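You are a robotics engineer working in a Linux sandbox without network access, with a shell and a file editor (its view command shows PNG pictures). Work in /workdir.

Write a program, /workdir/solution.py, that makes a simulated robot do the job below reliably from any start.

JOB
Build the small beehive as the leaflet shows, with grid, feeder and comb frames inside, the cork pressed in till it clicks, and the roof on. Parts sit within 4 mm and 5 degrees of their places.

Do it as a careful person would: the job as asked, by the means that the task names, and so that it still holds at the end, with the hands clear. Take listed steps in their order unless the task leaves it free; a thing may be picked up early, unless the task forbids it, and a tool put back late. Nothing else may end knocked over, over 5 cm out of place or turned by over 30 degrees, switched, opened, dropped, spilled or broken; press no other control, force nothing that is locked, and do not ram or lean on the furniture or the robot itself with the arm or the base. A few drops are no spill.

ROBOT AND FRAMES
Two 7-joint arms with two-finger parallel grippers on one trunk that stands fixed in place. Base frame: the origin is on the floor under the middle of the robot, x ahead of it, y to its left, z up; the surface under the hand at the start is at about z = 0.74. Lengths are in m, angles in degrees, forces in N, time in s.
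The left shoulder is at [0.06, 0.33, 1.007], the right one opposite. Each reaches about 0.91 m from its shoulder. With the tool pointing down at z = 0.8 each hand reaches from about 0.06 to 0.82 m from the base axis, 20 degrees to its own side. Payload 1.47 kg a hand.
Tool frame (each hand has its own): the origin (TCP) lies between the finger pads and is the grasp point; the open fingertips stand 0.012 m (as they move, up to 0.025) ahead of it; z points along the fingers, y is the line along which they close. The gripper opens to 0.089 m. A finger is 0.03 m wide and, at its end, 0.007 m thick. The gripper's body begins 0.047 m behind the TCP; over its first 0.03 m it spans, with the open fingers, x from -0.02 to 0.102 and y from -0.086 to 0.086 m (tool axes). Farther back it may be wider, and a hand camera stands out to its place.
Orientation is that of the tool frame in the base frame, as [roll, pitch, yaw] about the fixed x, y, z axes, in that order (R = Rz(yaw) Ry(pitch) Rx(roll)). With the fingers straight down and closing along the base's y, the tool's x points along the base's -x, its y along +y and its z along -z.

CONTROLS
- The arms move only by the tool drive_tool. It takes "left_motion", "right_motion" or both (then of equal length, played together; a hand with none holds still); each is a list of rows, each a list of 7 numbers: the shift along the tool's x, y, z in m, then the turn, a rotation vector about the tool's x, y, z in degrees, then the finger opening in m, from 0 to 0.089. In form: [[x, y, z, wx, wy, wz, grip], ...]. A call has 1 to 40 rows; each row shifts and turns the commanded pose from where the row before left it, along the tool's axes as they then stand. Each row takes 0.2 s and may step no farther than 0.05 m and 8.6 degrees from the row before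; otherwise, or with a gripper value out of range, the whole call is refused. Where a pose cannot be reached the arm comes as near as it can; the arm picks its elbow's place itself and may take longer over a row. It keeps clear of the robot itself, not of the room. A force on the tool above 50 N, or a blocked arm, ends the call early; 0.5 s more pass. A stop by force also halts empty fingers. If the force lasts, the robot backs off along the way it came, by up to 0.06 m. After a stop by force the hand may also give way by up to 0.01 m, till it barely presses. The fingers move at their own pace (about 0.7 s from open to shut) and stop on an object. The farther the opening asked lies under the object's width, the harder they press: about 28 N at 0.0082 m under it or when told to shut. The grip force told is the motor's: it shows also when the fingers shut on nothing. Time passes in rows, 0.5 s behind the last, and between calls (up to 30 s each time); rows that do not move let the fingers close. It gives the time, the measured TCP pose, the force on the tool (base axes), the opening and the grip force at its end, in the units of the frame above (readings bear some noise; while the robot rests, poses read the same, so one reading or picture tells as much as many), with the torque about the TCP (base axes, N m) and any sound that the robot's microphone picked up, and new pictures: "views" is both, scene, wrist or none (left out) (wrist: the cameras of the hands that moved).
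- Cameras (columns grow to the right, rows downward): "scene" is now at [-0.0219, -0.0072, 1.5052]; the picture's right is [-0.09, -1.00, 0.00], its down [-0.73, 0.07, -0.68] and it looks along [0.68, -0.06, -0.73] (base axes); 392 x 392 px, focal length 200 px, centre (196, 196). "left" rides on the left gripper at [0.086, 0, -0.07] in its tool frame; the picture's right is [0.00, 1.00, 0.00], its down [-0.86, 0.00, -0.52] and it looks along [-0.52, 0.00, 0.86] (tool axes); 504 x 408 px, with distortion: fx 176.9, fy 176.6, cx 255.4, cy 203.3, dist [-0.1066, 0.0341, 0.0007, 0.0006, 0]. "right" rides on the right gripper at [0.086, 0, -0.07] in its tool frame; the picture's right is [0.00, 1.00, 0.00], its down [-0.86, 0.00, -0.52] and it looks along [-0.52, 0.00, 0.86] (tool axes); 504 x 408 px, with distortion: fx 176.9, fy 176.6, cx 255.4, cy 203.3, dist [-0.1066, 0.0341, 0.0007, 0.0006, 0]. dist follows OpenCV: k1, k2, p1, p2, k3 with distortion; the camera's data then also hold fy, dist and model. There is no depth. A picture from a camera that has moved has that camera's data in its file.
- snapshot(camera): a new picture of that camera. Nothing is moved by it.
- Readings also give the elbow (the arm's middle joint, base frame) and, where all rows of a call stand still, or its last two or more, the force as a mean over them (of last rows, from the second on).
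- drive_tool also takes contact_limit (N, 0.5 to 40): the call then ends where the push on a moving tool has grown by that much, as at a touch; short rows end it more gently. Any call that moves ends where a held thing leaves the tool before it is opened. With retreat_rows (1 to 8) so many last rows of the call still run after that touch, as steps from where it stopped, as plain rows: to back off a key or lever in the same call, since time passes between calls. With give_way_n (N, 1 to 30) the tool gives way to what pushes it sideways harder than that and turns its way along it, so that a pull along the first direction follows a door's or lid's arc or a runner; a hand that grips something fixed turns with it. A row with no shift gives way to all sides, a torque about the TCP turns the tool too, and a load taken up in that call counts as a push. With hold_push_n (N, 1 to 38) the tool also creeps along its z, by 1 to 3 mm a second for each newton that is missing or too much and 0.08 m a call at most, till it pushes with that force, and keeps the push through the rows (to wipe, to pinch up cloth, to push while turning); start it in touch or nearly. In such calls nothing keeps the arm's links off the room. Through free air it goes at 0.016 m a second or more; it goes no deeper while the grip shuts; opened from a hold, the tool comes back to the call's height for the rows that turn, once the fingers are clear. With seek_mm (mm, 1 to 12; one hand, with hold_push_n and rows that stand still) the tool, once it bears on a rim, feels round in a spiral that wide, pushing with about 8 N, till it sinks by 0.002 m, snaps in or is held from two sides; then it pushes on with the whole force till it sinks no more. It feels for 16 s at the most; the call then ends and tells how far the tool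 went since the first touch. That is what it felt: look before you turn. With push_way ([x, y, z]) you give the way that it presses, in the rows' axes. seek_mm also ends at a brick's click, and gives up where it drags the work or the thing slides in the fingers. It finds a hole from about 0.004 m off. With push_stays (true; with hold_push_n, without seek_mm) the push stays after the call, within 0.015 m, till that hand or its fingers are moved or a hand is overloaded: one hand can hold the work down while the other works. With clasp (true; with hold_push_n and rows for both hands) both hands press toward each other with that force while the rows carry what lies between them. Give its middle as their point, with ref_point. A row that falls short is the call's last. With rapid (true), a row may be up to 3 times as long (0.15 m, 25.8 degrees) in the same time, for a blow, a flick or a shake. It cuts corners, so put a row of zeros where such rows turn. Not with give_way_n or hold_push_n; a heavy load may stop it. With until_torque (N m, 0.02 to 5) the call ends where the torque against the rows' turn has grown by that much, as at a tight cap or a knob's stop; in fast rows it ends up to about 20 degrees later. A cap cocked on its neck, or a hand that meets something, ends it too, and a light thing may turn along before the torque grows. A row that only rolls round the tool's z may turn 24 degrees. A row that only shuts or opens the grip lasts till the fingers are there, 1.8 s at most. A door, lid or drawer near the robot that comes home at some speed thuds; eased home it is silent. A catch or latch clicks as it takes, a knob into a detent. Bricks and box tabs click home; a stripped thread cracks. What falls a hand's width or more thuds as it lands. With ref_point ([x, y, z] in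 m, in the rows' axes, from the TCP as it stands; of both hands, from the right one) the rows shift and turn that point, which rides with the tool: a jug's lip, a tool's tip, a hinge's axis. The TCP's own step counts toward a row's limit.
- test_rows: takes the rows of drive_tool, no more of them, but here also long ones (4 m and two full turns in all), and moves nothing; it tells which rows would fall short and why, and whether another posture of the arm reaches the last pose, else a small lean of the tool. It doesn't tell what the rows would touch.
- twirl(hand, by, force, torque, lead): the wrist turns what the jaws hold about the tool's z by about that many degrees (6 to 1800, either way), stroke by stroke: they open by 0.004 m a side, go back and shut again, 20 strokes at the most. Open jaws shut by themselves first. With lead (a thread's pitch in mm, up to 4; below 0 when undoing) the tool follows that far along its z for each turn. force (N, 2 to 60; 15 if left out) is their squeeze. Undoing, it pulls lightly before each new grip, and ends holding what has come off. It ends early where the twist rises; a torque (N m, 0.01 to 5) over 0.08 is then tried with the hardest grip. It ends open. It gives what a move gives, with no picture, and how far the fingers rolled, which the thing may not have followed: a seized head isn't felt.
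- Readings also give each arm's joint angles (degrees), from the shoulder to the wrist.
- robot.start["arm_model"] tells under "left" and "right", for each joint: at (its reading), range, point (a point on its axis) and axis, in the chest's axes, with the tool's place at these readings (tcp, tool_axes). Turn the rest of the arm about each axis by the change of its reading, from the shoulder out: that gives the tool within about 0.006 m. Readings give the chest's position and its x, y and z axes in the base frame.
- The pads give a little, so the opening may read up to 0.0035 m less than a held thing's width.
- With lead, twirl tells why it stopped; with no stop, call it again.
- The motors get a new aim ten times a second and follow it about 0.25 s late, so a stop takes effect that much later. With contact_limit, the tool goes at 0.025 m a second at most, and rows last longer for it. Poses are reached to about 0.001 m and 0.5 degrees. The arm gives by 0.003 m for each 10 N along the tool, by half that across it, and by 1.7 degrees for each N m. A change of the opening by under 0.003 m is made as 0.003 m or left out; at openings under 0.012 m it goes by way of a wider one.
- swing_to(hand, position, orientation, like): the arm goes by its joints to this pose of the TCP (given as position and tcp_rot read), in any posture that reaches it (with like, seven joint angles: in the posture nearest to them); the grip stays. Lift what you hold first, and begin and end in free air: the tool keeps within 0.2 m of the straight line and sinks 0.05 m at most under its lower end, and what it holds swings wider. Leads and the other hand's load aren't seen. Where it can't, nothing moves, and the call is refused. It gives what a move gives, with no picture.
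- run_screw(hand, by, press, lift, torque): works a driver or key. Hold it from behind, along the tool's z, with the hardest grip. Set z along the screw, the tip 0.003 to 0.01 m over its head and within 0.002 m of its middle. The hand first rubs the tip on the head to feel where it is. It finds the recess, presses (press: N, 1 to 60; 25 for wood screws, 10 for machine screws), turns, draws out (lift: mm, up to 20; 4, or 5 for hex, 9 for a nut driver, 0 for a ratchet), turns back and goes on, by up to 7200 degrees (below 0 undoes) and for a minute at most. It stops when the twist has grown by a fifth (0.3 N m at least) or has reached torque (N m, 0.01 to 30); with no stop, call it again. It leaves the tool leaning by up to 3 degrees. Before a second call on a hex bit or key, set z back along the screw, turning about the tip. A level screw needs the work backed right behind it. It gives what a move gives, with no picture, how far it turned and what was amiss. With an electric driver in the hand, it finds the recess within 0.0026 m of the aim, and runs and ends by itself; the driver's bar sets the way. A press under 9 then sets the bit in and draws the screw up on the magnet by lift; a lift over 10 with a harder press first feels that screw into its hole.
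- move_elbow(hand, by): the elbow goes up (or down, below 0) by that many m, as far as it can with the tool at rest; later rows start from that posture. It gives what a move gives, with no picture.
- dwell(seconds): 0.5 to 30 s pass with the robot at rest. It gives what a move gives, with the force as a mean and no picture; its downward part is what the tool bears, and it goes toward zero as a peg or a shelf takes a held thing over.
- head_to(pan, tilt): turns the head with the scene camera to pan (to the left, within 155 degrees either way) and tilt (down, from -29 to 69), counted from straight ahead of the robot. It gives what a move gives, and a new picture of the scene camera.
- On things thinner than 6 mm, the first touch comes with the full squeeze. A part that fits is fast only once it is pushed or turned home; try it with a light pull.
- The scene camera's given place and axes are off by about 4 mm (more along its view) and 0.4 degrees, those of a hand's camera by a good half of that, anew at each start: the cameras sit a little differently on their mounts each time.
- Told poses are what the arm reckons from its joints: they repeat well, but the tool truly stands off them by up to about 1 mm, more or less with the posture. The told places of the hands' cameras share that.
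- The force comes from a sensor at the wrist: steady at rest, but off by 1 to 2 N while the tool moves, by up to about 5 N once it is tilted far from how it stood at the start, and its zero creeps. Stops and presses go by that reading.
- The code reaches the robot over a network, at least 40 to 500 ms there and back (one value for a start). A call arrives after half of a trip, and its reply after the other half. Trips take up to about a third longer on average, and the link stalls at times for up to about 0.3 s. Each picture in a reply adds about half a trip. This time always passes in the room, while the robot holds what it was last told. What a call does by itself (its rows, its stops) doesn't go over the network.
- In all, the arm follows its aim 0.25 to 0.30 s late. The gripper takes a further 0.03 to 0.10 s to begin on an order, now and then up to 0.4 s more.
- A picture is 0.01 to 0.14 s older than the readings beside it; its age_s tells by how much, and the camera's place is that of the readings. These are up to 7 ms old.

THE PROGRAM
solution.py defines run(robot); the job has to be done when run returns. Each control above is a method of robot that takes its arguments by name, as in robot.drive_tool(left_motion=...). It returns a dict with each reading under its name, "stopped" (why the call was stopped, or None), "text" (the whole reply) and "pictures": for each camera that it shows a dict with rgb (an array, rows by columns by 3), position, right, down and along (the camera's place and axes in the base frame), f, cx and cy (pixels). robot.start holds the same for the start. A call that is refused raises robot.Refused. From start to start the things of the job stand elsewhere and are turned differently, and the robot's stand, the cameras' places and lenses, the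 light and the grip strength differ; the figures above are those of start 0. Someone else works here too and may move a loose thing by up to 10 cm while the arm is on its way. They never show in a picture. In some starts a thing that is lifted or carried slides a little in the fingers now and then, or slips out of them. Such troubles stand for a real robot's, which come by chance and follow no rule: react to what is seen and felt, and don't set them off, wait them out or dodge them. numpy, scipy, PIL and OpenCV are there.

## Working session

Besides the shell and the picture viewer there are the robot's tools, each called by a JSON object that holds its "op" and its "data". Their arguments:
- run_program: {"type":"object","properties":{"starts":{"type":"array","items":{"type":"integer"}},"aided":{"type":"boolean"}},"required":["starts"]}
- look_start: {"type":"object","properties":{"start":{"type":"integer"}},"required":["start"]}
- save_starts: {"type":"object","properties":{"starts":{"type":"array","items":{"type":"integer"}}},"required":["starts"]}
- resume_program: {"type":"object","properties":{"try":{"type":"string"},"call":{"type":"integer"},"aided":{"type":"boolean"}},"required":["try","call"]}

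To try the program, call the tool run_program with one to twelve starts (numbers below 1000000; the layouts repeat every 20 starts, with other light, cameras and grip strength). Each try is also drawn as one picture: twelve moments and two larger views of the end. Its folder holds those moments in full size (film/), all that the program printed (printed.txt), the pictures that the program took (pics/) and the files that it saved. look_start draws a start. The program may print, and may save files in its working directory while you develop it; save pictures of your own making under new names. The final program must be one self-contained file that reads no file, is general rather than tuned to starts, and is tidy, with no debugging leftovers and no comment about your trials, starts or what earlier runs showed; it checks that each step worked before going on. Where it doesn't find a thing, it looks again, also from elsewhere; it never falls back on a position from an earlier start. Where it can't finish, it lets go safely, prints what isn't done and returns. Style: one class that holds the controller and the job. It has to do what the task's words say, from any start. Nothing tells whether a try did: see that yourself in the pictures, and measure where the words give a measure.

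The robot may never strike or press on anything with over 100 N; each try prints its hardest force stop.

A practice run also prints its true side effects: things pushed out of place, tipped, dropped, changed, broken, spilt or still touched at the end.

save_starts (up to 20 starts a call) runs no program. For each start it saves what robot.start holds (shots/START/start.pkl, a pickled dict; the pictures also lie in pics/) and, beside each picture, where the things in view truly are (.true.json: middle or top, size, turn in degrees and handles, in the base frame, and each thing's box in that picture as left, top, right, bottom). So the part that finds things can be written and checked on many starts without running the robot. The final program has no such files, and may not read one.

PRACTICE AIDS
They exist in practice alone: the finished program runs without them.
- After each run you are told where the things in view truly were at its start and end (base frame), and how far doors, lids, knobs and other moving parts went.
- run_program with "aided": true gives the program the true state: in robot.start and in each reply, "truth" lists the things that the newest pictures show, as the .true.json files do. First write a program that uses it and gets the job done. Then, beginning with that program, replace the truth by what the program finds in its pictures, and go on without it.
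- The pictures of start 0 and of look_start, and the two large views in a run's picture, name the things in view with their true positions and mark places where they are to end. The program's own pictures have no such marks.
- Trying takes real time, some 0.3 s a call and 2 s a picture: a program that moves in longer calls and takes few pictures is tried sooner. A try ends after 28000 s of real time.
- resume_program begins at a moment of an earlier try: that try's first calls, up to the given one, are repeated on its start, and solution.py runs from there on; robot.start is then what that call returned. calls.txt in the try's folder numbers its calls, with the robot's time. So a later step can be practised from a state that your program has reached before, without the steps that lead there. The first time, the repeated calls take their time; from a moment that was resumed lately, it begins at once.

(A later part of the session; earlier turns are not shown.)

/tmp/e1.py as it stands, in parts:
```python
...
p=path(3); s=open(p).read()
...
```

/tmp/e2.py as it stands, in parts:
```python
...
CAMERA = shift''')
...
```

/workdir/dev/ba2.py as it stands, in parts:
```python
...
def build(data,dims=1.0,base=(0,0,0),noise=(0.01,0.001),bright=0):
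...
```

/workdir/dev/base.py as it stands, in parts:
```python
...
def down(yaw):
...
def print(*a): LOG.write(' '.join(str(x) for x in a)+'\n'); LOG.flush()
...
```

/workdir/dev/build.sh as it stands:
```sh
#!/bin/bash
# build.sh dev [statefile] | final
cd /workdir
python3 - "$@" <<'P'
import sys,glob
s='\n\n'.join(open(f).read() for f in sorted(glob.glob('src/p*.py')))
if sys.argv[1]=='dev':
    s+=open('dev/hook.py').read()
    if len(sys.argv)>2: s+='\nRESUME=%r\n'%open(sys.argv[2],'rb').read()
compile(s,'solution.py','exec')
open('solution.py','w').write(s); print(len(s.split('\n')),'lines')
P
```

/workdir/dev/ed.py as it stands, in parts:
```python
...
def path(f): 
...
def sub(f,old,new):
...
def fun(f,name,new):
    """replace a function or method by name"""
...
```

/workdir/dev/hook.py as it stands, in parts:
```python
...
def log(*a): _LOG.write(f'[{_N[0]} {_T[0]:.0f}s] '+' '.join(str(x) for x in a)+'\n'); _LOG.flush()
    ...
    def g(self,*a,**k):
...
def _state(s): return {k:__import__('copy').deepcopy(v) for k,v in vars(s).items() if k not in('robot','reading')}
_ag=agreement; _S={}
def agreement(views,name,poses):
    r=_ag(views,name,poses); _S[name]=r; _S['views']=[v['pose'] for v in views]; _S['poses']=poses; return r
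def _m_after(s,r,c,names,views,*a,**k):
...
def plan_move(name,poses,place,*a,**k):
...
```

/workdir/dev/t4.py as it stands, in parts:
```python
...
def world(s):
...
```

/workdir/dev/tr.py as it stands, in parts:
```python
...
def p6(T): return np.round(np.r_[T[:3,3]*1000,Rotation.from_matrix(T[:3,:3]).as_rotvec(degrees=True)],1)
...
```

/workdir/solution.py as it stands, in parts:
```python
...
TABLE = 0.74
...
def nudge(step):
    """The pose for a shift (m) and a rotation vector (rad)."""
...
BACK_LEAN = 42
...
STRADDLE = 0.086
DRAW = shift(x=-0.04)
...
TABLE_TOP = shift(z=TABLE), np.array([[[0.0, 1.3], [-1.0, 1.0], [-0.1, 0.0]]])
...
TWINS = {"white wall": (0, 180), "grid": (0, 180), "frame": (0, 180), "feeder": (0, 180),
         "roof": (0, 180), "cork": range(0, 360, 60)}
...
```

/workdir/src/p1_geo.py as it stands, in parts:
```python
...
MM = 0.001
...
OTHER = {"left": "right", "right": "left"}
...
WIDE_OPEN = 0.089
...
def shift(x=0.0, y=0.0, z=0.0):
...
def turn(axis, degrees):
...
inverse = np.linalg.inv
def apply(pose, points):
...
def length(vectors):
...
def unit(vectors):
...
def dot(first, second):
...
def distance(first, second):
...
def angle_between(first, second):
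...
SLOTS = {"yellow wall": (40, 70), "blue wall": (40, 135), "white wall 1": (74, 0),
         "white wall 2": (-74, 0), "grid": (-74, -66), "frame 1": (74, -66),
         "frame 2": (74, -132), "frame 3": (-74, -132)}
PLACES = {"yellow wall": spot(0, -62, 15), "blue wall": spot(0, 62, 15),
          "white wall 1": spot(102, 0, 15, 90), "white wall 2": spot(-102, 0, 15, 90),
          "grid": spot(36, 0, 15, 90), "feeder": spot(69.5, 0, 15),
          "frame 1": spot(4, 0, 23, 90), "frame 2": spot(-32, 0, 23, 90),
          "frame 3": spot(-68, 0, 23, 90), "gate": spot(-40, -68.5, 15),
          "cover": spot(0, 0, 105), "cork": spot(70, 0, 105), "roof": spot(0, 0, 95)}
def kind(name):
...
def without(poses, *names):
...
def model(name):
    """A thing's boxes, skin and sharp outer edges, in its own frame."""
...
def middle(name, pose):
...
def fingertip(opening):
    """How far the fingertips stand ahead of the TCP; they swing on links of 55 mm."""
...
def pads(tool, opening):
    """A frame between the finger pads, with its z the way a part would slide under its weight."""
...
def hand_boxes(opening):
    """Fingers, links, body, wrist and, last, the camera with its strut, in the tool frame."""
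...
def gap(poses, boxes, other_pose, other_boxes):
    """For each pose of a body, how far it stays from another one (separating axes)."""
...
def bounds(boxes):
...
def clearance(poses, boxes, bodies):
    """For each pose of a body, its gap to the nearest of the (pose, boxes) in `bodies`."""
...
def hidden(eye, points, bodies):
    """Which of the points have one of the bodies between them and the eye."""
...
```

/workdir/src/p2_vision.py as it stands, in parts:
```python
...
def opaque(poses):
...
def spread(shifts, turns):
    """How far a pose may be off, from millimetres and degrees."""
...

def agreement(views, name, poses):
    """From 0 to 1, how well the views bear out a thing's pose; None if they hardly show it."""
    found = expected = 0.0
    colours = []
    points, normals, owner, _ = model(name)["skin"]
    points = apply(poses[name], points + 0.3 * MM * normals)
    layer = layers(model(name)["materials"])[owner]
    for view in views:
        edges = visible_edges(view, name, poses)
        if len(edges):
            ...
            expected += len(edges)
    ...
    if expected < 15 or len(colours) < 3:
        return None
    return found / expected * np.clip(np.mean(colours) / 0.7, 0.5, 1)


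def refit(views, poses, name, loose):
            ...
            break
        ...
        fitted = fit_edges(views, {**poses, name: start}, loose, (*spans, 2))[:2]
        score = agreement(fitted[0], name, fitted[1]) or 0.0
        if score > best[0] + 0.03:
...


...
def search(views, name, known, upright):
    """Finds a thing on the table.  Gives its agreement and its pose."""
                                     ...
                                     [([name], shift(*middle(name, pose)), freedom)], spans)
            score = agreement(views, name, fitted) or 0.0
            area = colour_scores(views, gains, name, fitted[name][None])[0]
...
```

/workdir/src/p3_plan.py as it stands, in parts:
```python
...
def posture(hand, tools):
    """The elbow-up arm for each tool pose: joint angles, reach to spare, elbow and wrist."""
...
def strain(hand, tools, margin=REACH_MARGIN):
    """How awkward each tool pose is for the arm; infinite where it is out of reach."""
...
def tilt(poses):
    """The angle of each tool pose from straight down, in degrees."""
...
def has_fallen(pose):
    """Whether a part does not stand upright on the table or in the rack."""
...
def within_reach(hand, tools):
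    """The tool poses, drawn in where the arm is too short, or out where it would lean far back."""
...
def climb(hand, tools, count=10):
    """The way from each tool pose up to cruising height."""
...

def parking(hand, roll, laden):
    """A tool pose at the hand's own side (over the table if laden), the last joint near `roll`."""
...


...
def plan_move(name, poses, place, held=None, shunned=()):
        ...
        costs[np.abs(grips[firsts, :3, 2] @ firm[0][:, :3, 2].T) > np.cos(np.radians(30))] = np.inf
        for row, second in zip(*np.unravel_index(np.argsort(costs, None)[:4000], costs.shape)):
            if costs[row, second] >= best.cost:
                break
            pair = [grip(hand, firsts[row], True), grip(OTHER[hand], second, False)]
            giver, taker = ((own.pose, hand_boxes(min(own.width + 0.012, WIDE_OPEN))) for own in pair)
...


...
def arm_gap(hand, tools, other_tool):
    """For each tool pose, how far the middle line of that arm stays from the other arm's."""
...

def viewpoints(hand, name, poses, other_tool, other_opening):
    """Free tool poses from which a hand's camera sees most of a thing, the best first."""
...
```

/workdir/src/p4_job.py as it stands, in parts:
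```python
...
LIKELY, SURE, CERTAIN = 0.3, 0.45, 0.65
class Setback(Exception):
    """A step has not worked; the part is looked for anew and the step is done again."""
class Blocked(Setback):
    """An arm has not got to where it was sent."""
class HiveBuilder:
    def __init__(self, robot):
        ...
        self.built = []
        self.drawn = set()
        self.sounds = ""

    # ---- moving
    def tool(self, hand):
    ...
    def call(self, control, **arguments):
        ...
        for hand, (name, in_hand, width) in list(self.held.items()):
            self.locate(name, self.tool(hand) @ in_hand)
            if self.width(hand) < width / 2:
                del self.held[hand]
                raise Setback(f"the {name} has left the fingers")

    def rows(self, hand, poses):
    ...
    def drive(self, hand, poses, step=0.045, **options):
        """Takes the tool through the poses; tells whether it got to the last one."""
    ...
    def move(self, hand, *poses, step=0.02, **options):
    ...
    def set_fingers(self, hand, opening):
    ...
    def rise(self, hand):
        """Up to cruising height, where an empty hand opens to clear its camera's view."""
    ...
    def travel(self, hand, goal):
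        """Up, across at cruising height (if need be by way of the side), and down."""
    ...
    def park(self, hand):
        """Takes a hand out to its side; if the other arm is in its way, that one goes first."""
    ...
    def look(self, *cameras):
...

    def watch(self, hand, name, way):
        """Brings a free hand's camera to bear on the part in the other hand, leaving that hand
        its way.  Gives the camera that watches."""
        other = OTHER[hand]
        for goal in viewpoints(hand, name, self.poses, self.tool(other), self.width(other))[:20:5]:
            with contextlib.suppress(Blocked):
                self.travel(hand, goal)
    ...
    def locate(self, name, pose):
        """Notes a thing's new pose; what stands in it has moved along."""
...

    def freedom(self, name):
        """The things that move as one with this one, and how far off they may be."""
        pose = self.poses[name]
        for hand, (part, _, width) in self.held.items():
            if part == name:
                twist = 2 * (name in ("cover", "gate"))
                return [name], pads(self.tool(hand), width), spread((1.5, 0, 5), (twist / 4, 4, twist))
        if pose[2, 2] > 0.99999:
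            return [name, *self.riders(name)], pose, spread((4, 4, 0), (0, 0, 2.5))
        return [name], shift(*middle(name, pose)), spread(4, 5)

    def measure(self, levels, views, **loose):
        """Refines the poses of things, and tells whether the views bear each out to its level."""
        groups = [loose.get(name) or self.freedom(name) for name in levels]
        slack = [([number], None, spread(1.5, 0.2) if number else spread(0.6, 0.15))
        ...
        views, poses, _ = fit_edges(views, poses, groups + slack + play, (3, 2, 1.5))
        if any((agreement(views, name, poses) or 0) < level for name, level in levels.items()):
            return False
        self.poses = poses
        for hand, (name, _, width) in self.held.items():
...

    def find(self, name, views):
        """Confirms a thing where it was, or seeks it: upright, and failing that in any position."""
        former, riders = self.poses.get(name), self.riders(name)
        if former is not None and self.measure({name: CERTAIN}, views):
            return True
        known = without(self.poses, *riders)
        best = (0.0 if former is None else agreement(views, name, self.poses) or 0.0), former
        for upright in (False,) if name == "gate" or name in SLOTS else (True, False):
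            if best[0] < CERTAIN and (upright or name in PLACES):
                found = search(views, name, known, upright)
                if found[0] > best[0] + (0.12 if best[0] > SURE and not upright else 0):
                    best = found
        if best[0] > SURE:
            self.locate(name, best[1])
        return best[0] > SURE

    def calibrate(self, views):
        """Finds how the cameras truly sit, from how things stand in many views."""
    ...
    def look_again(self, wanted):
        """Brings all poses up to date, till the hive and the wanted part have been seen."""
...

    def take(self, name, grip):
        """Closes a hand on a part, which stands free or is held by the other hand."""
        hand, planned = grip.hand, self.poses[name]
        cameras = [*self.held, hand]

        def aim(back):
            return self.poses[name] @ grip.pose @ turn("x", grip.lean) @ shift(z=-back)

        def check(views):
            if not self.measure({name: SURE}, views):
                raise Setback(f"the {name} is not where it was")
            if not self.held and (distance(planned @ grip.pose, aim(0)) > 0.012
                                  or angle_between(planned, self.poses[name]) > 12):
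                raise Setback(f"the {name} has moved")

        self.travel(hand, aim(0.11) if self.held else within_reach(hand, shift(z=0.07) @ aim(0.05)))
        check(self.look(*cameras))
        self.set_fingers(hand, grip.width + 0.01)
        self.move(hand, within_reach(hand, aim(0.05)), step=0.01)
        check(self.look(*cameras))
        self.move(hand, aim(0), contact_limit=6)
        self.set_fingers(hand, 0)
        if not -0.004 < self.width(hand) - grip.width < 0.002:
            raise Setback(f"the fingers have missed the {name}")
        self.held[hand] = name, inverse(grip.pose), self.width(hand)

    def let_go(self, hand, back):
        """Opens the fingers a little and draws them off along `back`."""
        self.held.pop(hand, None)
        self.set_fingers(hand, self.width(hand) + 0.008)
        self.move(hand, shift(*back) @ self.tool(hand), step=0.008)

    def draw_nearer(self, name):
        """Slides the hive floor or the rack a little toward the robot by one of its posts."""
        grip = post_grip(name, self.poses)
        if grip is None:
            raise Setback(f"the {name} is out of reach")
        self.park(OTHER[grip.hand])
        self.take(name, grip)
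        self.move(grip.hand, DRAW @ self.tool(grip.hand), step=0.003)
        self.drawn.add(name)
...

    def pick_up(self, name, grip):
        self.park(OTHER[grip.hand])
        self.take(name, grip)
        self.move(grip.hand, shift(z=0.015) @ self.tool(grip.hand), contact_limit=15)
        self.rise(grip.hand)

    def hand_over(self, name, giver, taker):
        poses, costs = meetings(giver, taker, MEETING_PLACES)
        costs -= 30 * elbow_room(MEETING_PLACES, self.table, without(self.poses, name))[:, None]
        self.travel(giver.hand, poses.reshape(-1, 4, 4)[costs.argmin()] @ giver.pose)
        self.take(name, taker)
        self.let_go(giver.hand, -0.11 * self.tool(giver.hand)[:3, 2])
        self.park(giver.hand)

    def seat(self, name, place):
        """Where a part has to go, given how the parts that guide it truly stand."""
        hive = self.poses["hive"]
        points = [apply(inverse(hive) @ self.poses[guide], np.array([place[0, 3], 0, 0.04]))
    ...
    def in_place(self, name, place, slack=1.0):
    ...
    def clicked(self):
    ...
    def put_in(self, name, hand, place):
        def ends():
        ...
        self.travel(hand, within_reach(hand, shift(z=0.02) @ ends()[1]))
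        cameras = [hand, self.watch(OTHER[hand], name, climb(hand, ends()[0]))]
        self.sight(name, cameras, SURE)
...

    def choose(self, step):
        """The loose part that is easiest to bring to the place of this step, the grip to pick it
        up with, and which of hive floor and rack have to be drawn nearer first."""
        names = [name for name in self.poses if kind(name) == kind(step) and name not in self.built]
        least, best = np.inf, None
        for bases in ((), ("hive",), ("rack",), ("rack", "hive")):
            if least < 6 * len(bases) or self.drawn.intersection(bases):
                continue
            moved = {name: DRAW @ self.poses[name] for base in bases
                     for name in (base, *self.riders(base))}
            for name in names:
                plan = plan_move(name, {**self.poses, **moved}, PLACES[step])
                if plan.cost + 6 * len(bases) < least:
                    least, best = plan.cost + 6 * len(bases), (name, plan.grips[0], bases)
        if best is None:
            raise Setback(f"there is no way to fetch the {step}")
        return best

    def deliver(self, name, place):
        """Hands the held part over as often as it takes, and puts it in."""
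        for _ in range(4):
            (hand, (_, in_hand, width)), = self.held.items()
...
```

```bash
cd /workdir/dev && cat > /tmp/e3.py <<'EOF'
from ed import *
fun(3,'viewpoints','''
def viewpoints(hand, name, poses, seat, other_tool, other_opening):
    """Free tool poses from which a hand's camera sees most of a part in the other hand, now and
    on its seat, the best first."""
    tools = np.array([shift(*middle(name, poses[name])) @ turn("z", bearing)
                      @ turn("y", 180 - slope) @ shift(z=-away) @ turn("z", roll)
                      @ inverse(CAMERA) for bearing in range(0, 360, 20) for slope in (40, 55, 70)
                      for away in (0.2, 0.25, 0.31) for roll in (0, 40, -40, 80, -80)])
    costs = strain(hand, tools) + (tilt(tools) / 70) ** 2
    costs[posture(hand, shift(z=0.08) @ tools)["joints"][:, 1] < -BACK_LEAN] = np.inf
    tools, costs = tools[costs < 1.5], costs[costs < 1.5]
    own, other = hand_boxes(WIDE_OPEN), hand_boxes(other_opening)
    way = climb(hand, tools, 2)
    room = clearance(way, own, opaque(poses) + [(other_tool, other), TABLE_TOP])
    free = (room.reshape(3, -1).min(0) > 0.035) & (arm_gap(hand, way[-1], other_tool) > 0.18)
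    for drop in (-0.05, 0, 0.06, 0.12):
        lowered = shift(z=-drop) @ other_tool
        free &= arm_gap(hand, tools, lowered) > 0.18
        free &= clearance(tools, own, [(lowered, other)]) > 0.035

    def area_seen(tool, pose):
        points, normals, _, _ = model(name)["skin"]
        points, eye = apply(pose, points + MM * normals), (tool @ CAMERA)[:3, 3]
        facing = dot(eye - points, normals @ pose[:3, :3].T)[:, 0] / length(eye - points) ** 2
        hands = [(pose @ inverse(poses[name]) @ other_tool, other), (tool, own[:-2])]
        return facing[facing > 0] @ ~hidden(eye, points[facing > 0],
                                            opaque({**poses, name: pose}) + hands)

    tools, costs = tools[free], costs[free]
    sights = unit((np.array([other_tool, *tools]) @ CAMERA)[:, :3, 3] - middle(name, poses[name]))
    merits = length(np.cross(sights[1:], sights[0])) * [
        area_seen(tool, poses[name]) + area_seen(tool, seat) for tool in tools]
    return tools[np.argsort(-merits / (1 + costs))]
''')
sub(4,'''    def watch(self, hand, name, way):
        """Brings a free hand's camera to bear on the part in the other hand, leaving that hand
        its way.  Gives the camera that watches."""
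        other = OTHER[hand]
        for goal in viewpoints(hand, name, self.poses, self.tool(other), self.width(other))[:20:5]:
''','''    def watch(self, hand, name, seat):
        """Brings a free hand's camera to bear on the part in the other hand, leaving that hand
        its way to the seat.  Gives the camera that watches."""
        other = OTHER[hand]
        way = climb(other, seat @ inverse(self.held[other][1]))
        goals = viewpoints(hand, name, self.poses, seat, self.tool(other), self.width(other))
        for goal in goals[:20:5]:
''')
sub(4,"self.watch(OTHER[hand], name, climb(hand, ends()[0]))","self.watch(OTHER[hand], name, self.seat(name, place))")
sub(4,'''            self.locate(name, self.tool(hand) @ in_hand)
            if self.width(hand) < width / 2:
                del self.held[hand]
                raise Setback(f"the {name} has left the fingers")
''','''            if self.width(hand) < width / 2 or (
                    "left the tool" in (reply["stopped"] or "") and len(self.held) == 1):
                del self.held[hand]
                raise Setback(f"the {name} has left the fingers")
            self.locate(name, self.tool(hand) @ in_hand)
''')
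fun(4,'freedom','''
    def freedom(self, name):
        """The things that move as one with this one, and how far off they may be."""
        pose = self.poses[name]
        for hand, (part, in_hand, width) in self.held.items():
            if part == name:
                twist = 2 * (name in ("cover", "gate"))
                rock = 3 * (name in SLOTS and abs(in_hand[1, 1]) < 0.5)
                return [name], pads(self.tool(hand), width), spread(
                    (1.5, 0, 5), (rock + twist / 4, 4, rock / 2 + twist))
        if pose[2, 2] > 0.99999:
            return [name, *self.riders(name)], pose, spread((4, 4, 0), (0, 0, 2.5))
        return [name], shift(*middle(name, pose)), spread((4, 4, 0.7), (1.5, 1.5, 5))
''')
sub(4,'''        if any((agreement(views, name, poses) or 0) < level for name, level in levels.items()):
            return False
''','''        if any(agreement(views, name, poses, LIKELY) < level for name, level in levels.items()):
            return False
''')
sub(2,'''def agreement(views, name, poses):
    """From 0 to 1, how well the views bear out a thing's pose; None if they hardly show it."""''',
'''def agreement(views, name, poses, unseen=0.0):
    """From 0 to 1, how well the views bear out a thing's pose; `unseen` if they hardly show it."""''')
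sub(2,'''        return None
    return found''','''        return unseen
    return found''')
sub(2,"agreement(fitted[0], name, fitted[1]) or 0.0","agreement(fitted[0], name, fitted[1])")
sub(2,"agreement(views, name, fitted) or 0.0","agreement(views, name, fitted)")
fun(4,'find','''
    def find(self, name, views):
        """Confirms a thing where it was, or seeks it: upright, and failing that in any position."""
        former, riders = self.poses.get(name), self.riders(name)
        if former is not None and self.measure({name: CERTAIN}, views):
            return True
        known = without(self.poses, *riders)
        score, pose = 0.0 if former is None else agreement(views, name, self.poses), former
        for upright in (False,) if name == "gate" or name in SLOTS else (True, False):
            if score < CERTAIN and (upright or name in PLACES):
                found = search(views, name, known, upright)
                if found[0] > score + (0.12 if score > SURE and not upright else 0):
                    score, pose = found
        if score > SURE:
            self.locate(name, right_way_up(name, pose, former))
        return score > SURE
''')
s=open(path(2)).read().rstrip('\n')+'''


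def right_way_up(name, pose, former):
    """A plate that looks the same upside down has its foot low, and near where it came down."""
    if kind(name) not in ("white wall", "grid"):
        return pose
    flipped = pose @ shift(*2 * model(name)["middle"]) @ turn("x", 180)
    return min(pose, flipped, key=lambda way: length((way - former)[:2, 3]) + 3 * way[2, 3])
'''
open(path(2),'w').write(s)
fun(4,'take','''
    def take(self, name, grip):
        """Closes a hand on a part, which lies free or is held by the other hand."""
        hand, planned, views = grip.hand, self.poses[name], []

        def aim(back):
            return self.poses[name] @ grip.pose @ turn("x", grip.lean) @ shift(z=-back)

        def check():
            views[:] = self.look(*self.held, hand) + views * (has_fallen(planned) and not self.held)
            if not (self.measure({name: SURE}, views)
                    and agreement(views[:1], name, self.poses, SURE) > LIKELY):
                raise Setback(f"the {name} is not where it was")
            if not self.held and (distance(planned @ grip.pose, aim(0)) > 0.012
                                  or angle_between(planned, self.poses[name]) > 12):
                raise Setback(f"the {name} has moved")

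        self.travel(hand, aim(0.11) if self.held else perch(hand, aim(0.05), self.poses))
        check()
        self.set_fingers(hand, grip.width + 0.01)
        self.move(hand, within_reach(hand, aim(0.05)), step=0.01)
        check()
        self.shunned.append(aim(0))
        if grip.width > STRADDLE:
            self.straddle(hand, aim(0))
        else:
            self.drive(hand, [aim(0)], 0.02, contact_limit=6)
            if distance(self.tool(hand), aim(0)) > 3 * MM:
                raise Blocked(f"the fingers have met something on their way to the {name}")
        self.set_fingers(hand, 0)
        if not -0.004 < self.width(hand) - grip.width < 0.002:
            raise Setback(f"the fingers have missed the {name}")
        self.held[hand] = name, inverse(grip.pose), self.width(hand)

    def straddle(self, hand, goal):
        """Gets the fingers round a flat plate that is as wide as they open: one goes down beside
        it and pushes it along, and the other is pressed down over the far edge."""
        self.move(hand, shift(z=0.02) @ rolled(goal, 8, -5))
        self.drive(hand, [rolled(goal, 8, -5)], 0.003, contact_limit=8)
        self.drive(hand, [shift(z=-sink * MM) @ rolled(goal, angle, push) for angle, push, sink in (
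            (8, 3, 0), (4, 4, 0), (0, 5, 0), (-3, 6, 0), (-6, 8, 2), (-8, 10, 4), (-4, 10, 6),
            (0, 10, 6), (0, 10, 0))], 0.0015)
''')
sub(3,'''def parking(hand''','''def perch(hand, tool, poses):
    """The lowest pose over `tool` from which the wide open hand can safely have a look."""
    tools = within_reach(hand, np.array([shift(z=z) @ tool for z in (0.07, 0.1, 0.13, 0.16)]))
    return tools[np.minimum(clearance(tools, hand_boxes(WIDE_OPEN), opaque(poses)), 0.012).argmax()]


def rolled(tool, angle, push=0):
    """The pose of the wide open hand, pushed along (mm) and rolled about one of its fingertips."""
    tip = shift(0, WIDE_OPEN / 2, fingertip(WIDE_OPEN))
    return tool @ shift(y=-push * MM) @ tip @ turn("x", angle) @ inverse(tip)


def parking(hand''')
sub(4,'''        self.drawn = set()
''','''        self.drawn = set()
        self.shunned = []
''')
fun(4,'pick_up','''
    def pick_up(self, name, grip):
        self.park(OTHER[grip.hand])
        self.take(name, grip)
        self.move(grip.hand, shift(z=0.015) @ self.tool(grip.hand), contact_limit=15)
        self.shunned.pop()
        self.rise(grip.hand)
''')
fun(4,'choose','''
    def choose(self, step):
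        """The loose part for this step (one that lies in the hive comes first), the grip to pick
        it up with, and which of hive floor and rack have to be drawn nearer before."""
        names = [name for name in self.poses if kind(name) == kind(step) and name not in self.built]
        names = [name for name in names if gap(self.poses[name], model(name)["cores"], self.poses["hive"],
                                               bounds(model("hive")["cores"]))[0] < 2 * MM] or names
        least, best = np.inf, None
        for bases in ((), ("hive",), ("rack",), ("rack", "hive")):
            if least < 6 * len(bases) or self.drawn.intersection(bases):
                continue
            moved = {name: DRAW @ self.poses[name] for base in bases
                     for name in (base, *self.riders(base))}
            for name in names:
                plan = plan_move(name, {**self.poses, **moved}, PLACES[step], shunned=self.shunned)
                if plan.cost + 6 * len(bases) < least:
                    least, best = plan.cost + 6 * len(bases), (name, plan.grips[0], bases)
        if best is None:
            raise Setback(f"there is no way to fetch the {step}")
        return best
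''')
fun(4,'install','''
    def is_home(self, name, place):
        return not self.held and (name != "cork" or self.clicked()) and any(
            self.in_place(name, place @ turn("z", twin), slack=1.3)
            for twin in TWINS.get(kind(name), [0]))

    def install(self, step):
        """Does one step of the leaflet, starting over after each setback."""
        name, place, troubles = step, PLACES[step], collections.Counter()
        while troubles.total() < 12 and max(troubles.values(), default=0) < 4:
            try:
                if troubles:
                    self.look_again(name)
                if not (troubles and self.is_home(name, place)):
                    while not self.held:
                        name, grip, bases = self.choose(step)
                        if bases:
                            self.draw_nearer(bases[0])
                            self.look_again(name)
                        else:
                            self.pick_up(name, grip)
                    self.deliver(name, place)
                self.built.append(name)
                return
            except Setback as trouble:
                print(f"Setback: {trouble}.")
                troubles[str(trouble)] += 1
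        raise Setback(f"the {step} could not be built in")
''')
sub('/workdir/dev/hook.py','''def agreement(views,name,poses):
    r=_ag(views,name,poses); _S''','''def agreement(views,name,poses,*a):
    r=_ag(views,name,poses,*a); _S''')
EOF
PYTHONPATH=. python3 /tmp/e3.py; python3 --version; cat ../runs/015_start12/printed.txt | head; ls ../runs/015_start12 | head -30
```

```text
Python 3.13.15
Setback: the left hand was held up.
Setback: swing_to was refused: it found no way there; nothing moved.
Setback: swing_to was refused: it found no way there; nothing moved.
The hive is built.
calls.txt
film
film.png
log.txt
m001.pkl
m002.pkl
m003.pkl
m004.pkl
m005.pkl
m006.pkl
m007.pkl
m008.pkl
m009.pkl
m010.pkl
m011.pkl
m012.pkl
m013.pkl
m014.pkl
m015.pkl
m016.pkl
m017.pkl
m018.pkl
m019.pkl
m020.pkl
m021.pkl
m022.pkl
m023.pkl
m024.pkl
m025.pkl
m026.pkl
```

```bash
cd /workdir/dev && grep -c "def straddle" ../src/p4_job.py && cat > /tmp/e4.py <<'EOF'
from ed import *
sub(4,"troubles.total() < 12","sum(troubles.values()) < 12")
sub(4,'''        self.shunned.append(aim(0))
''','')
sub(4,'''        self.park(OTHER[grip.hand])
        self.take(name, grip)
        self.move(grip.hand, shift(z=0.015)''','''        self.park(OTHER[grip.hand])
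        self.shunned.append(self.poses[name] @ grip.pose)
        self.take(name, grip)
        self.move(grip.hand, shift(z=0.015)''')
fun(3,'rolled','''
def rolled(tool, angle, push=0, side=1):
    """The pose of the wide open hand, pushed along (mm) and rolled about one of its fingertips."""
    tip = shift(0, side * WIDE_OPEN / 2, fingertip(WIDE_OPEN))
    return tool @ shift(y=-side * push * MM) @ tip @ turn("x", side * angle) @ inverse(tip)
''')
sub(4,'''        self.take(name, taker)
''','''        self.take(name, taker)
        if giver.width > STRADDLE:
            del self.held[giver.hand]
            self.set_fingers(giver.hand, WIDE_OPEN)
            self.drive(giver.hand, [rolled(self.tool(giver.hand), angle, push, -np.sign(giver.pose[2, 1]))
                                    for angle, push in ((12, 0), (12, -4))], 0.002)
''')
EOF
PYTHONPATH=. python3 /tmp/e4.py
cat > stress.py <<'EOF'

# forced drops (dev only)
DROP_STEPS=%STEPS%; DROP_SEED=%SEED%
_pu=HiveBuilder.pick_up; _dropped=set()
def _pick_drop(s,name,grip):
    _pu(s,name,grip)
    k=len(s.built)
    if k in _dropped or k not in DROP_STEPS: return
    _dropped.add(k); h=grip.hand
    r=np.random.default_rng([DROP_SEED,k,int(abs(s.robot.start['left_position'][0])*1e4)])
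    T=s.tool(h); f=r.uniform(*DROP_STEPS[k])
    d=(apply(s.poses['hive'],list(PLACES.values())[k][:3,3])-T[:3,3])*[f,f,0]
    G=within_reach(h,shift(*d)@T@nudge([0,0,0,*np.radians(r.normal(size=3)*[5,8,25*f])]))
    s.drive(h,[G]); s.held.clear(); log('FORCED DROP',name,round(f,2),p6(s.poses[name]))
    s.set_fingers(h,s.width(h)+0.006); s.call('dwell',seconds=1.0)
    pickle.dump(_state(s),open(f'state{_N[0]}.pkl','wb'))
    raise Setback(f'the {name} was dropped on purpose')
HiveBuilder.pick_up=_pick_drop
_ins=HiveBuilder.install
def _go_on(s,step):
    try: _ins(s,step)
    except Setback:
        log('LOST',step); raise
HiveBuilder.install=_go_on
EOF
cat > stress.sh <<'EOF'
#!/bin/bash
# stress.sh "{2:(0.3,0.7)}" seed [state]: dev build that drops the parts of these steps on the way to the hive
cd /workdir; dev/build.sh dev $3; sed "s/%STEPS%/$1/; s/%SEED%/$2/" dev/stress.py >> solution.py
EOF
chmod +x stress.sh
cat > mc.py <<'EOF'
"""offline: share of random flat-lying parts that have a plan"""
from t4 import *
r=np.random.default_rng(int(sys.argv[1]))
for name in sys.argv[2:]:
    res=[]; t0=time.time()
    for k in range(16):
        s=[0,1,6,19,9,5][k%6]; T=world(s); T.pop('leaflet')
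        for n in PLACES:
            if n==name: break
            T[n]=T['hive']@PLACES[n]
        if name not in T: continue
        a,b=T[name][:3,3],T['hive'][:3,3]
        while True:
            c=a+(b-a)*r.uniform()+r.normal(size=3)*0.06
            P=shift(*c)@turn('z',r.uniform(0,360))@turn('y' if name=='feeder' and k%2 else 'x',r.choice([90,-90]))@shift(*-model(name)['middle'])
            P[2,3]+=TABLE-apply(P,model(name)['corners'])[:,2].min()
            cl=clearance(P,model(name)['boxes'],opaque(without(T,name)))[0]
            if cl>0.002: break
        T[name]=P; p=plan_move(name,T,PLACES[name])
        res.append(f'{cl*1000:.0f}:{p.cost:.1f}'+''.join(f'{g.hand[0]}{g.width*1000:.0f}' for g in p.grips))
    print(name,*res,round((time.time()-t0)/16,1),'s',flush=True)
EOF
export OMP_NUM_THREADS=1 OPENBLAS_NUM_THREADS=1; (timeout 550 python3 mc.py 0 "white wall 1" grid "frame 1" "cork" > /tmp/a 2>&1 & timeout 550 python3 mc.py 1 "yellow wall" "blue wall" feeder > /tmp/b 2>&1; wait; cat /tmp/a /tmp/b)
```

```text
1
white wall 1 3:11.9l90r8 41:13.1r90l8 24:12.7r90l8 14:12.2r90l8 11:12.0l90r8 22:inf 7:inf 25:11.7l90r8 39:13.3r90l8 13:11.7l90r8 25:11.9l90r8 24:11.7l90r8 6:11.7l90r8 22:inf 28:12.2l90r8 11:12.2r90l8 3.1 s
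grid 19:12.5l89r6 9:inf 17:12.2l89r6 38:12.2l89r6 6:12.7r89l6 15:18.7r89l6 6:12.2l89r6 40:12.8r89l6 3:12.2l89r6 6:12.4l89r6 16:12.5r89l6 47:18.7r89l6 6:12.3r89l6 10:inf 4:12.8r89l6 21:12.2l89r6 2.9 s
frame 1 15:8.6r82l16 41:6.9l82r16 37:7.0r82l16 24:6.9r82l16 28:6.9r82l16 12:6.9l82r16 32:6.9l82r16 14:6.9l82r16 29:6.9r82l16 64:7.0r82l16 17:7.9r82l16 10:6.9l82r16 26:6.9l82r16 7:6.9l82r16 41:7.0l82r16 28:7.0l82r16 4.7 s
cork 8:7.5r28l28 94:5.2l28r28 31:5.7l20r28 71:5.3r28l28 6:7.7l28r28 37:6.0l28r28 43:5.5l28r28 102:5.2l28r28 150:5.2l28r28 43:5.4l28r28 74:5.6l28r28 57:5.2l28r28 12:5.8r20l28 17:6.4r28 30:6.4r28 83:5.3r28l28 13.4 s
yellow wall 6:6.7l15r8 38:12.3r90l8 18:11.5l90r8 4:6.4l15r8 9:6.2l55r8 4:6.2l55r8 55:inf 15:6.2l15r8 48:6.4l55r8 9:6.2l55r8 66:7.5l15r8 3:6.7r15l8 6:9.9r55l8 4:9.9r15l8 3:11.8r90l8 3:6.4l55r8 2.4 s
blue wall 32:12.8l90r8 10:12.3l90r8 5:6.3l15r8 29:6.3r15l8 53:11.9l90r8 16:11.9l90r8 51:12.6r90l8 4:11.9l90r8 14:11.7l90r8 8:6.8l15r8 28:6.3l15r8 9:7.7r15l8 2:12.2l90r8 6:6.3l15r8 11:6.2l15r8 66:6.3l15r8 1.3 s
feeder 101:5.5l52r8 58:6.1l8 13:5.6l52r8 37:6.3r8 44:5.5l52r8 43:9.4l60r8 118:5.5l52r8 28:9.4l60r8 6:5.6r52l8 37:9.6r60l8 22:5.5l52r8 3:9.4l60r8 61:5.5l52r8 7:6.0l8 66:5.5l52r8 14:6.3r8 1.3 s
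```

```bash
cd /workdir && dev/stress.sh "{k:(0.45,0.6) for k in (2,4,6)}" 1
```

```text
1745 lines
```

{"op": "run_program", "data": {"starts": [6,19], "aided": true}}

```text
start 6: the program ran to its end; ended at 518 s after 228 calls; force stops 0; side effects: none; picture: runs/019_start6/film.png
truly, at the start (base frame, m): hive floor middle [0.539, -0.063, 0.807], turned -88.0 degrees; yellow hive wall middle [0.523, 0.192, 0.8], turned -91.0 degrees; blue hive wall middle [0.586, 0.191, 0.8], turned -91.0 degrees; white hive wall middle [0.455, 0.306, 0.8], turned -91.0 degrees; white hive wall middle [0.454, 0.158, 0.8], turned -91.0 degrees; red queen grid middle [0.389, 0.307, 0.799], turned -91.0 degrees; comb frame middle [0.388, 0.159, 0.796], turned -91.0 degrees; comb frame middle [0.323, 0.308, 0.796], turned -91.0 degrees; comb frame middle [0.322, 0.16, 0.796], turned -91.0 degrees; green entrance gate middle [0.608, 0.437, 0.745], turned -167.0 degrees; bee feeder middle [0.333, -0.021, 0.782], turned 15.0 degrees; inner cover middle [0.414, -0.36, 0.753], turned -71.0 degrees; hive roof middle [0.687, -0.375, 0.775], turned 178.0 degrees; cork middle [0.385, -0.178, 0.752], turned -20.0 degrees; panel board middle [0.454, 0.232, 0.771], turned -91.0 degrees; leaflet middle [0.778, -0.041, 0.873], turned -90.0 degrees
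truly, at the end (base frame, m): hive floor middle [0.539, -0.063, 0.807], turned -88.0 degrees; yellow hive wall middle [0.491, -0.065, 0.8], turned -88.0 degrees; blue hive wall middle [0.614, -0.061, 0.8], turned -88.0 degrees; white hive wall middle [0.455, 0.306, 0.8], turned -91.0 degrees; white hive wall middle [0.551, 0.003, 0.759], turned -91.0 degrees; red queen grid middle [0.389, 0.307, 0.799], turned -91.0 degrees; comb frame middle [0.388, 0.159, 0.796], turned -91.0 degrees; comb frame middle [0.323, 0.308, 0.796], turned -91.0 degrees; comb frame middle [0.322, 0.16, 0.796], turned -91.0 degrees; green entrance gate middle [0.608, 0.437, 0.745], turned -167.0 degrees; bee feeder middle [0.333, -0.021, 0.782], turned 15.0 degrees; inner cover middle [0.414, -0.36, 0.753], turned -71.0 degrees; hive roof middle [0.687, -0.375, 0.775], turned 178.0 degrees; cork middle [0.385, -0.178, 0.752], turned -20.0 degrees
Setback: the white wall 1 was dropped on purpose.
Setback: there is no way to fetch the white wall 1.
Setback: there is no way to fetch the white wall 1.
Setback: there is no way to fetch the white wall 1.
Setback: there is no way to fetch the white wall 1.
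Stopped: the white wall 1 could not be built in. Not done: white wall 1, white wall 2, grid, feeder, frame 1, frame 2, frame 3, gate, cover, cork, roof.

start 19: the program ran to its end; ended at 676 s after 271 calls; force stops 0; side effects: none; picture: runs/019_start19/film.png
truly, at the start (base frame, m): hive floor middle [0.482, -0.029, 0.807], turned -91.0 degrees; yellow hive wall middle [0.519, 0.22, 0.8], turned -93.0 degrees; blue hive wall middle [0.582, 0.217, 0.8], turned -93.0 degrees; white hive wall middle [0.456, 0.338, 0.8], turned -93.0 degrees; white hive wall middle [0.448, 0.19, 0.8], turned -93.0 degrees; red queen grid middle [0.39, 0.341, 0.799], turned -93.0 degrees; comb frame middle [0.382, 0.194, 0.796], turned -93.0 degrees; comb frame middle [0.324, 0.345, 0.796], turned -93.0 degrees; comb frame middle [0.316, 0.197, 0.796], turned -93.0 degrees; bee feeder middle [0.303, -0.166, 0.782], turned 73.0 degrees; inner cover middle [0.354, -0.372, 0.753], turned -100.0 degrees; hive roof middle [0.57, -0.431, 0.775], turned -84.0 degrees; cork middle [0.244, 0.11, 0.752], turned 133.0 degrees; panel board middle [0.452, 0.264, 0.771], turned -93.0 degrees; leaflet middle [0.754, -0.049, 0.873], turned -91.0 degrees
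truly, at the end (base frame, m): hive floor middle [0.444, -0.028, 0.807], turned -91.0 degrees; yellow hive wall middle [0.396, -0.027, 0.8], turned -91.0 degrees; blue hive wall middle [0.518, -0.031, 0.8], turned -91.0 degrees; white hive wall middle [0.456, 0.338, 0.8], turned -93.0 degrees; white hive wall middle [0.68, 0.506, 0.785], turned 90.0 degrees; red queen grid middle [0.39, 0.341, 0.799], turned -93.0 degrees; comb frame middle [0.382, 0.194, 0.796], turned -93.0 degrees; comb frame middle [0.324, 0.345, 0.796], turned -93.0 degrees; comb frame middle [0.316, 0.197, 0.796], turned -93.0 degrees; green entrance gate middle [0.64, 0.223, 0.745], turned -8.0 degrees; bee feeder middle [0.303, -0.166, 0.782], turned 73.0 degrees; inner cover middle [0.354, -0.372, 0.753], turned -100.0 degrees; hive roof middle [0.57, -0.431, 0.775], turned -84.0 degrees; cork middle [0.244, 0.11, 0.752], turned 133.0 degrees; panel board middle [0.452, 0.264, 0.771], turned -93.0 degrees
Setback: the white wall 1 was dropped on purpose.
Setback: the white wall 1 is not where it was.
Setback: the white wall 1 is not where it was.
Setback: the white wall 1 is not where it was.
Setback: the white wall 1 is not where it was.
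Stopped: the white wall 1 could not be built in. Not done: white wall 1, white wall 2, grid, feeder, frame 1, frame 2, frame 3, gate, cover, cork, roof.
```

View /workdir/runs/019_start6/film.png

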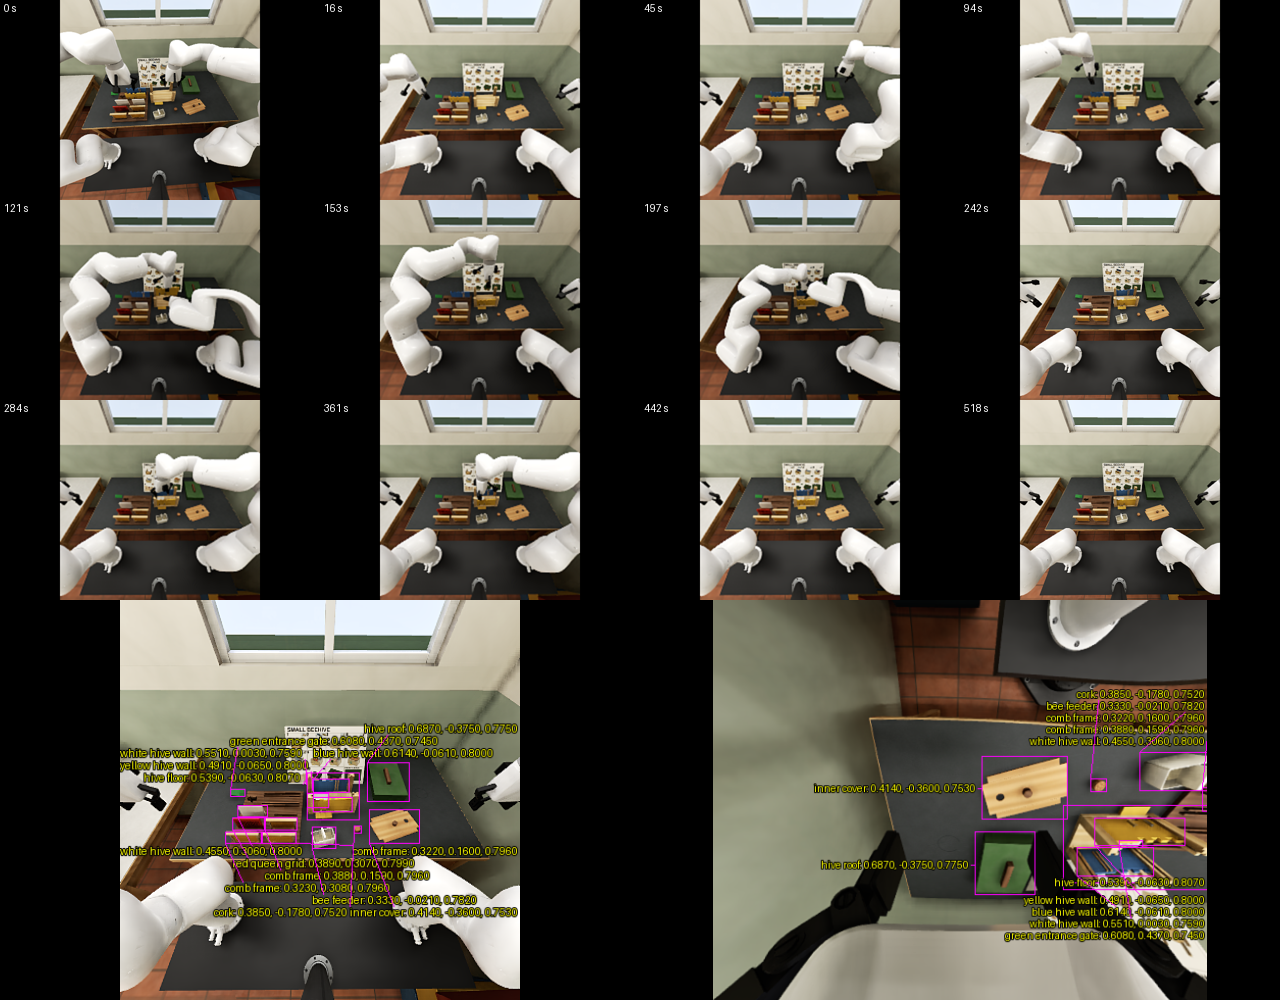

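```bash
cd /workdir && grep -E "FORCED|find m.* white wall 1|plan white|SETBACK|white wall 1 0" runs/019_start19/log.txt | cut -c1-200 | head -24; grep -E "FORCED|find m.* white wall 1" runs/019_start6/log.txt | cut -c1-200 | head -3; cat dev/mv.py dev/cr.py dev/fs.py
```

```text
[91 211s]  plan white wall 1 0.0 left w8 lean0 (-0.0 0.0 78.8 0.0 180.0 0.0)
[91 211s]  plan white wall 2 0.0 left w8 lean0 (-0.0 0.0 78.8 0.0 180.0 0.0)
[104 237s] FORCED DROP white wall 1 0.55 (481.4 -0.5 982.7 -5.3 -10.4 -68.8)
[106 240s] SETBACK the white wall 1 was dropped on purpose
[137 300s]  find m14 white wall 1 True (473.8 -14.3 798.9 14.5 -10.0 -69.7) 0.85
[137 300s]  plan white wall 1 9.1 left w8 lean0 (49.4 -0.0 101.9 -178.5 0.0 23.5) right w8 lean0 (-2.6 0.0 78.3 0.0 157.5 0.0)
[137 300s]  plan white wall 1 0.5 left w8 lean0 (18.0 -0.0 78.8 -180.0 0.0 0.0)
[137 300s]  plan white wall 1 9.1 left w8 lean0 (49.4 -0.0 101.9 -178.5 0.0 23.5) right w8 lean0 (-2.6 0.0 78.3 0.0 157.5 0.0)
[179 409s]  find m17 white wall 1 True (436.0 -14.1 799.1 -11.1 -15.8 109.4) 0.88
[179 409s]  plan white wall 1 9.1 left w8 lean0 (-49.4 0.0 101.9 0.0 165.0 0.0) right w8 lean0 (2.6 -0.0 78.3 -176.5 0.0 35.1)
[179 409s]  plan white wall 1 9.1 left w8 lean0 (-49.4 0.0 101.9 0.0 165.0 0.0) right w8 lean0 (2.6 -0.0 78.3 -176.5 0.0 35.1)
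[183 447s]  m18 l | white wall 1 0.81 (-0.8 0.8 0.0 0.6 0.0 -0.6) 
[186 452s]  m19 ll | white wall 1 0.91 (0.2 -0.2 -0.3 0.1 -0.8 0.1) 
[190 460s]  plan white wall 1 6.3 left w8 lean0 (-49.4 0.0 101.9 0.0 165.0 0.0) right w8 lean0 (2.6 -0.0 78.3 -176.5 0.0 35.1)
[196 471s]  m20 lr | white wall 1 0.94 (-1.9 -0.0 1.9 -0.0 1.8 -0.0) 
[196 471s] SETBACK the white wall 1 is not where it was
[213 503s]  plan white wall 1 6.3 left w8 lean0 (-50.7 0.0 98.4 0.0 163.2 0.0) right w8 lean0 (2.6 -0.0 78.3 -176.5 0.0 35.1)
[218 532s]  m22 lr | white wall 1 0.96 (0.8 0.0 0.7 0.0 0.1 0.0) 
[218 532s] SETBACK the white wall 1 is not where it was
[235 565s]  plan white wall 1 6.3 left w8 lean0 (-51.8 -0.0 97.6 0.0 163.0 0.0) right w8 lean0 (2.6 -0.0 78.3 -176.5 0.0 35.1)
[240 593s]  m24 lr | white wall 1 0.92 (0.5 0.0 0.4 -0.0 0.1 0.0) 
[240 593s] SETBACK the white wall 1 is not where it was
[257 625s]  plan white wall 1 6.3 left w8 lean0 (-52.5 -0.0 97.0 -0.0 162.9 0.0) right w8 lean0 (2.6 -0.0 78.3 -176.5 0.0 35.1)
[262 653s]  m26 lr | white wall 1 0.94 (-0.3 0.0 0.1 0.0 0.2 0.0) 
[110 234s] FORCED DROP white wall 1 0.46 (499.2 -17.2 985.7 -17.5 -13.9 -88.8)
[144 293s]  find m14 white wall 1 True (551.8 3.5 758.7 70.0 68.2 68.6) 0.93
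[172 366s]  find m15 white wall 1 True (551.7 4.3 759.0 69.5 67.5 68.7) 0.94
"""mv.py run i j ... : overlays of logged measurements -> view/a.png"""
from tr import *
import os
ims=[]; f=int(os.environ.get('F',2)); raw=os.environ.get('RAW')
for i in sys.argv[2:]:
    d=mload(sys.argv[1],i,True); P=d['after']['poses']
    for v in d['views'][-int(os.environ.get('N',2)):]:
        if raw: im=v['image'].astype(np.uint8); im=im if v['camera']=='scene' else im[::-1,::-1]; ims.append(cv2.resize(im,(504,408))); continue
        im=overlay(v,P,f,[n for n in d['names'] if n in P])
        n=d['names'][0]; u=project(v,middle(n,P[n])[None])[0] if n in P else np.array([250,200])
        if v['camera']!='scene': u=np.array([504,408])-u
        w,h=700,560; x=int(np.clip(u[0]*f-w/2,0,im.shape[1]-w)); y=int(np.clip(u[1]*f-h/2,0,im.shape[0]-h)); ims.append(im[y:y+h,x:x+w])
vis.save('a',vis.grid(ims,min(len(ims),3 if raw else 2)))
"""cr.py run i x y z [half]: crops of all views about a point"""
from tr import *
d=mload(sys.argv[1],sys.argv[2]); p=np.array(list(map(float,sys.argv[3:6]))); h=int(sys.argv[6]) if len(sys.argv)>6 else 70
ims=[]
for v in d['views']:
    u=project(v,p[None])[0]
    if not in_picture(v,u): continue
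    im=cv2.getRectSubPix(np.clip(v['image'],0,255).astype(np.uint8),(2*h,2*h),tuple(u.tolist()))
    ims.append(cv2.resize(im if v['camera']=='scene' else im[::-1,::-1],(300,300),interpolation=cv2.INTER_CUBIC))
vis.save('a',vis.grid(ims,min(4,len(ims))))
"""fs.py run i name : replay a search, show candidates"""
from tr import *
import tr
d=mload(sys.argv[1],sys.argv[2]); V=d['views']; b=builder(d); n=sys.argv[3]
ag=tr.agreement
def a2(v,nn,p):
    r=ag(v,nn,p); C.append((round(r or 0,2),p6(p[nn]@shift(*model(nn)['middle'])).round().tolist())); return r
tr.agreement=a2; C=[]
ls=tr.likely_spots
def l2(*a):
    for s in ls(*a): yield s; print('spot',s[:3,3].round(2),sorted(C)[-2:]); C.clear()
tr.likely_spots=l2
t=time.time(); s,p=search(V,n,b.poses,len(sys.argv)>4); print(sorted(C)[::-1][:5]); print(s,p6(p@shift(*model(n)['middle'])),time.time()-t)
```

```bash
cd /workdir/dev && cat > /tmp/e5.py <<'EOF'
from ed import *
sub(4,'''            views[:] = self.look(*self.held, hand) + views * (has_fallen(planned) and not self.held)
            if not (self.measure({name: SURE}, views)
                    and agreement(views[:1], name, self.poses, SURE) > LIKELY):
''','''            views[:] = views * (has_fallen(planned) and not self.held) + self.look(*self.held, hand)
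            if not (self.measure({name: SURE}, views)
                    and agreement(views[-1:], name, self.poses, SURE) > LIKELY):
''')
sub(3,'''        for row, second in zip(*np.unravel_index(np.argsort(costs, None)[:4000], costs.shape)):
            if costs[row, second] >= best.cost:
                break
''','''        order = zip(*np.unravel_index(np.argsort(costs, None)[:4000], costs.shape))
        for rank, (row, second) in enumerate(order):
            if costs[row, second] + rank / 300 >= best.cost:
                break
''')
sub(4,'''            if least < 6 * len(bases) or self.drawn.intersection(bases):
                continue
''','''            effort = len(bases) * (20 if has_fallen(self.poses[names[0]]) else 6)
            if least < effort or self.drawn.intersection(bases):
                continue
''')
sub(4,'''                if plan.cost + 6 * len(bases) < least:
                    least, best = plan.cost + 6 * len(bases), (name''','''                if plan.cost + effort < least:
                    least, best = plan.cost + effort, (name''')
EOF
PYTHONPATH=. python3 /tmp/e5.py; cd ..; dev/build.sh dev
```

```text
1747 lines
```

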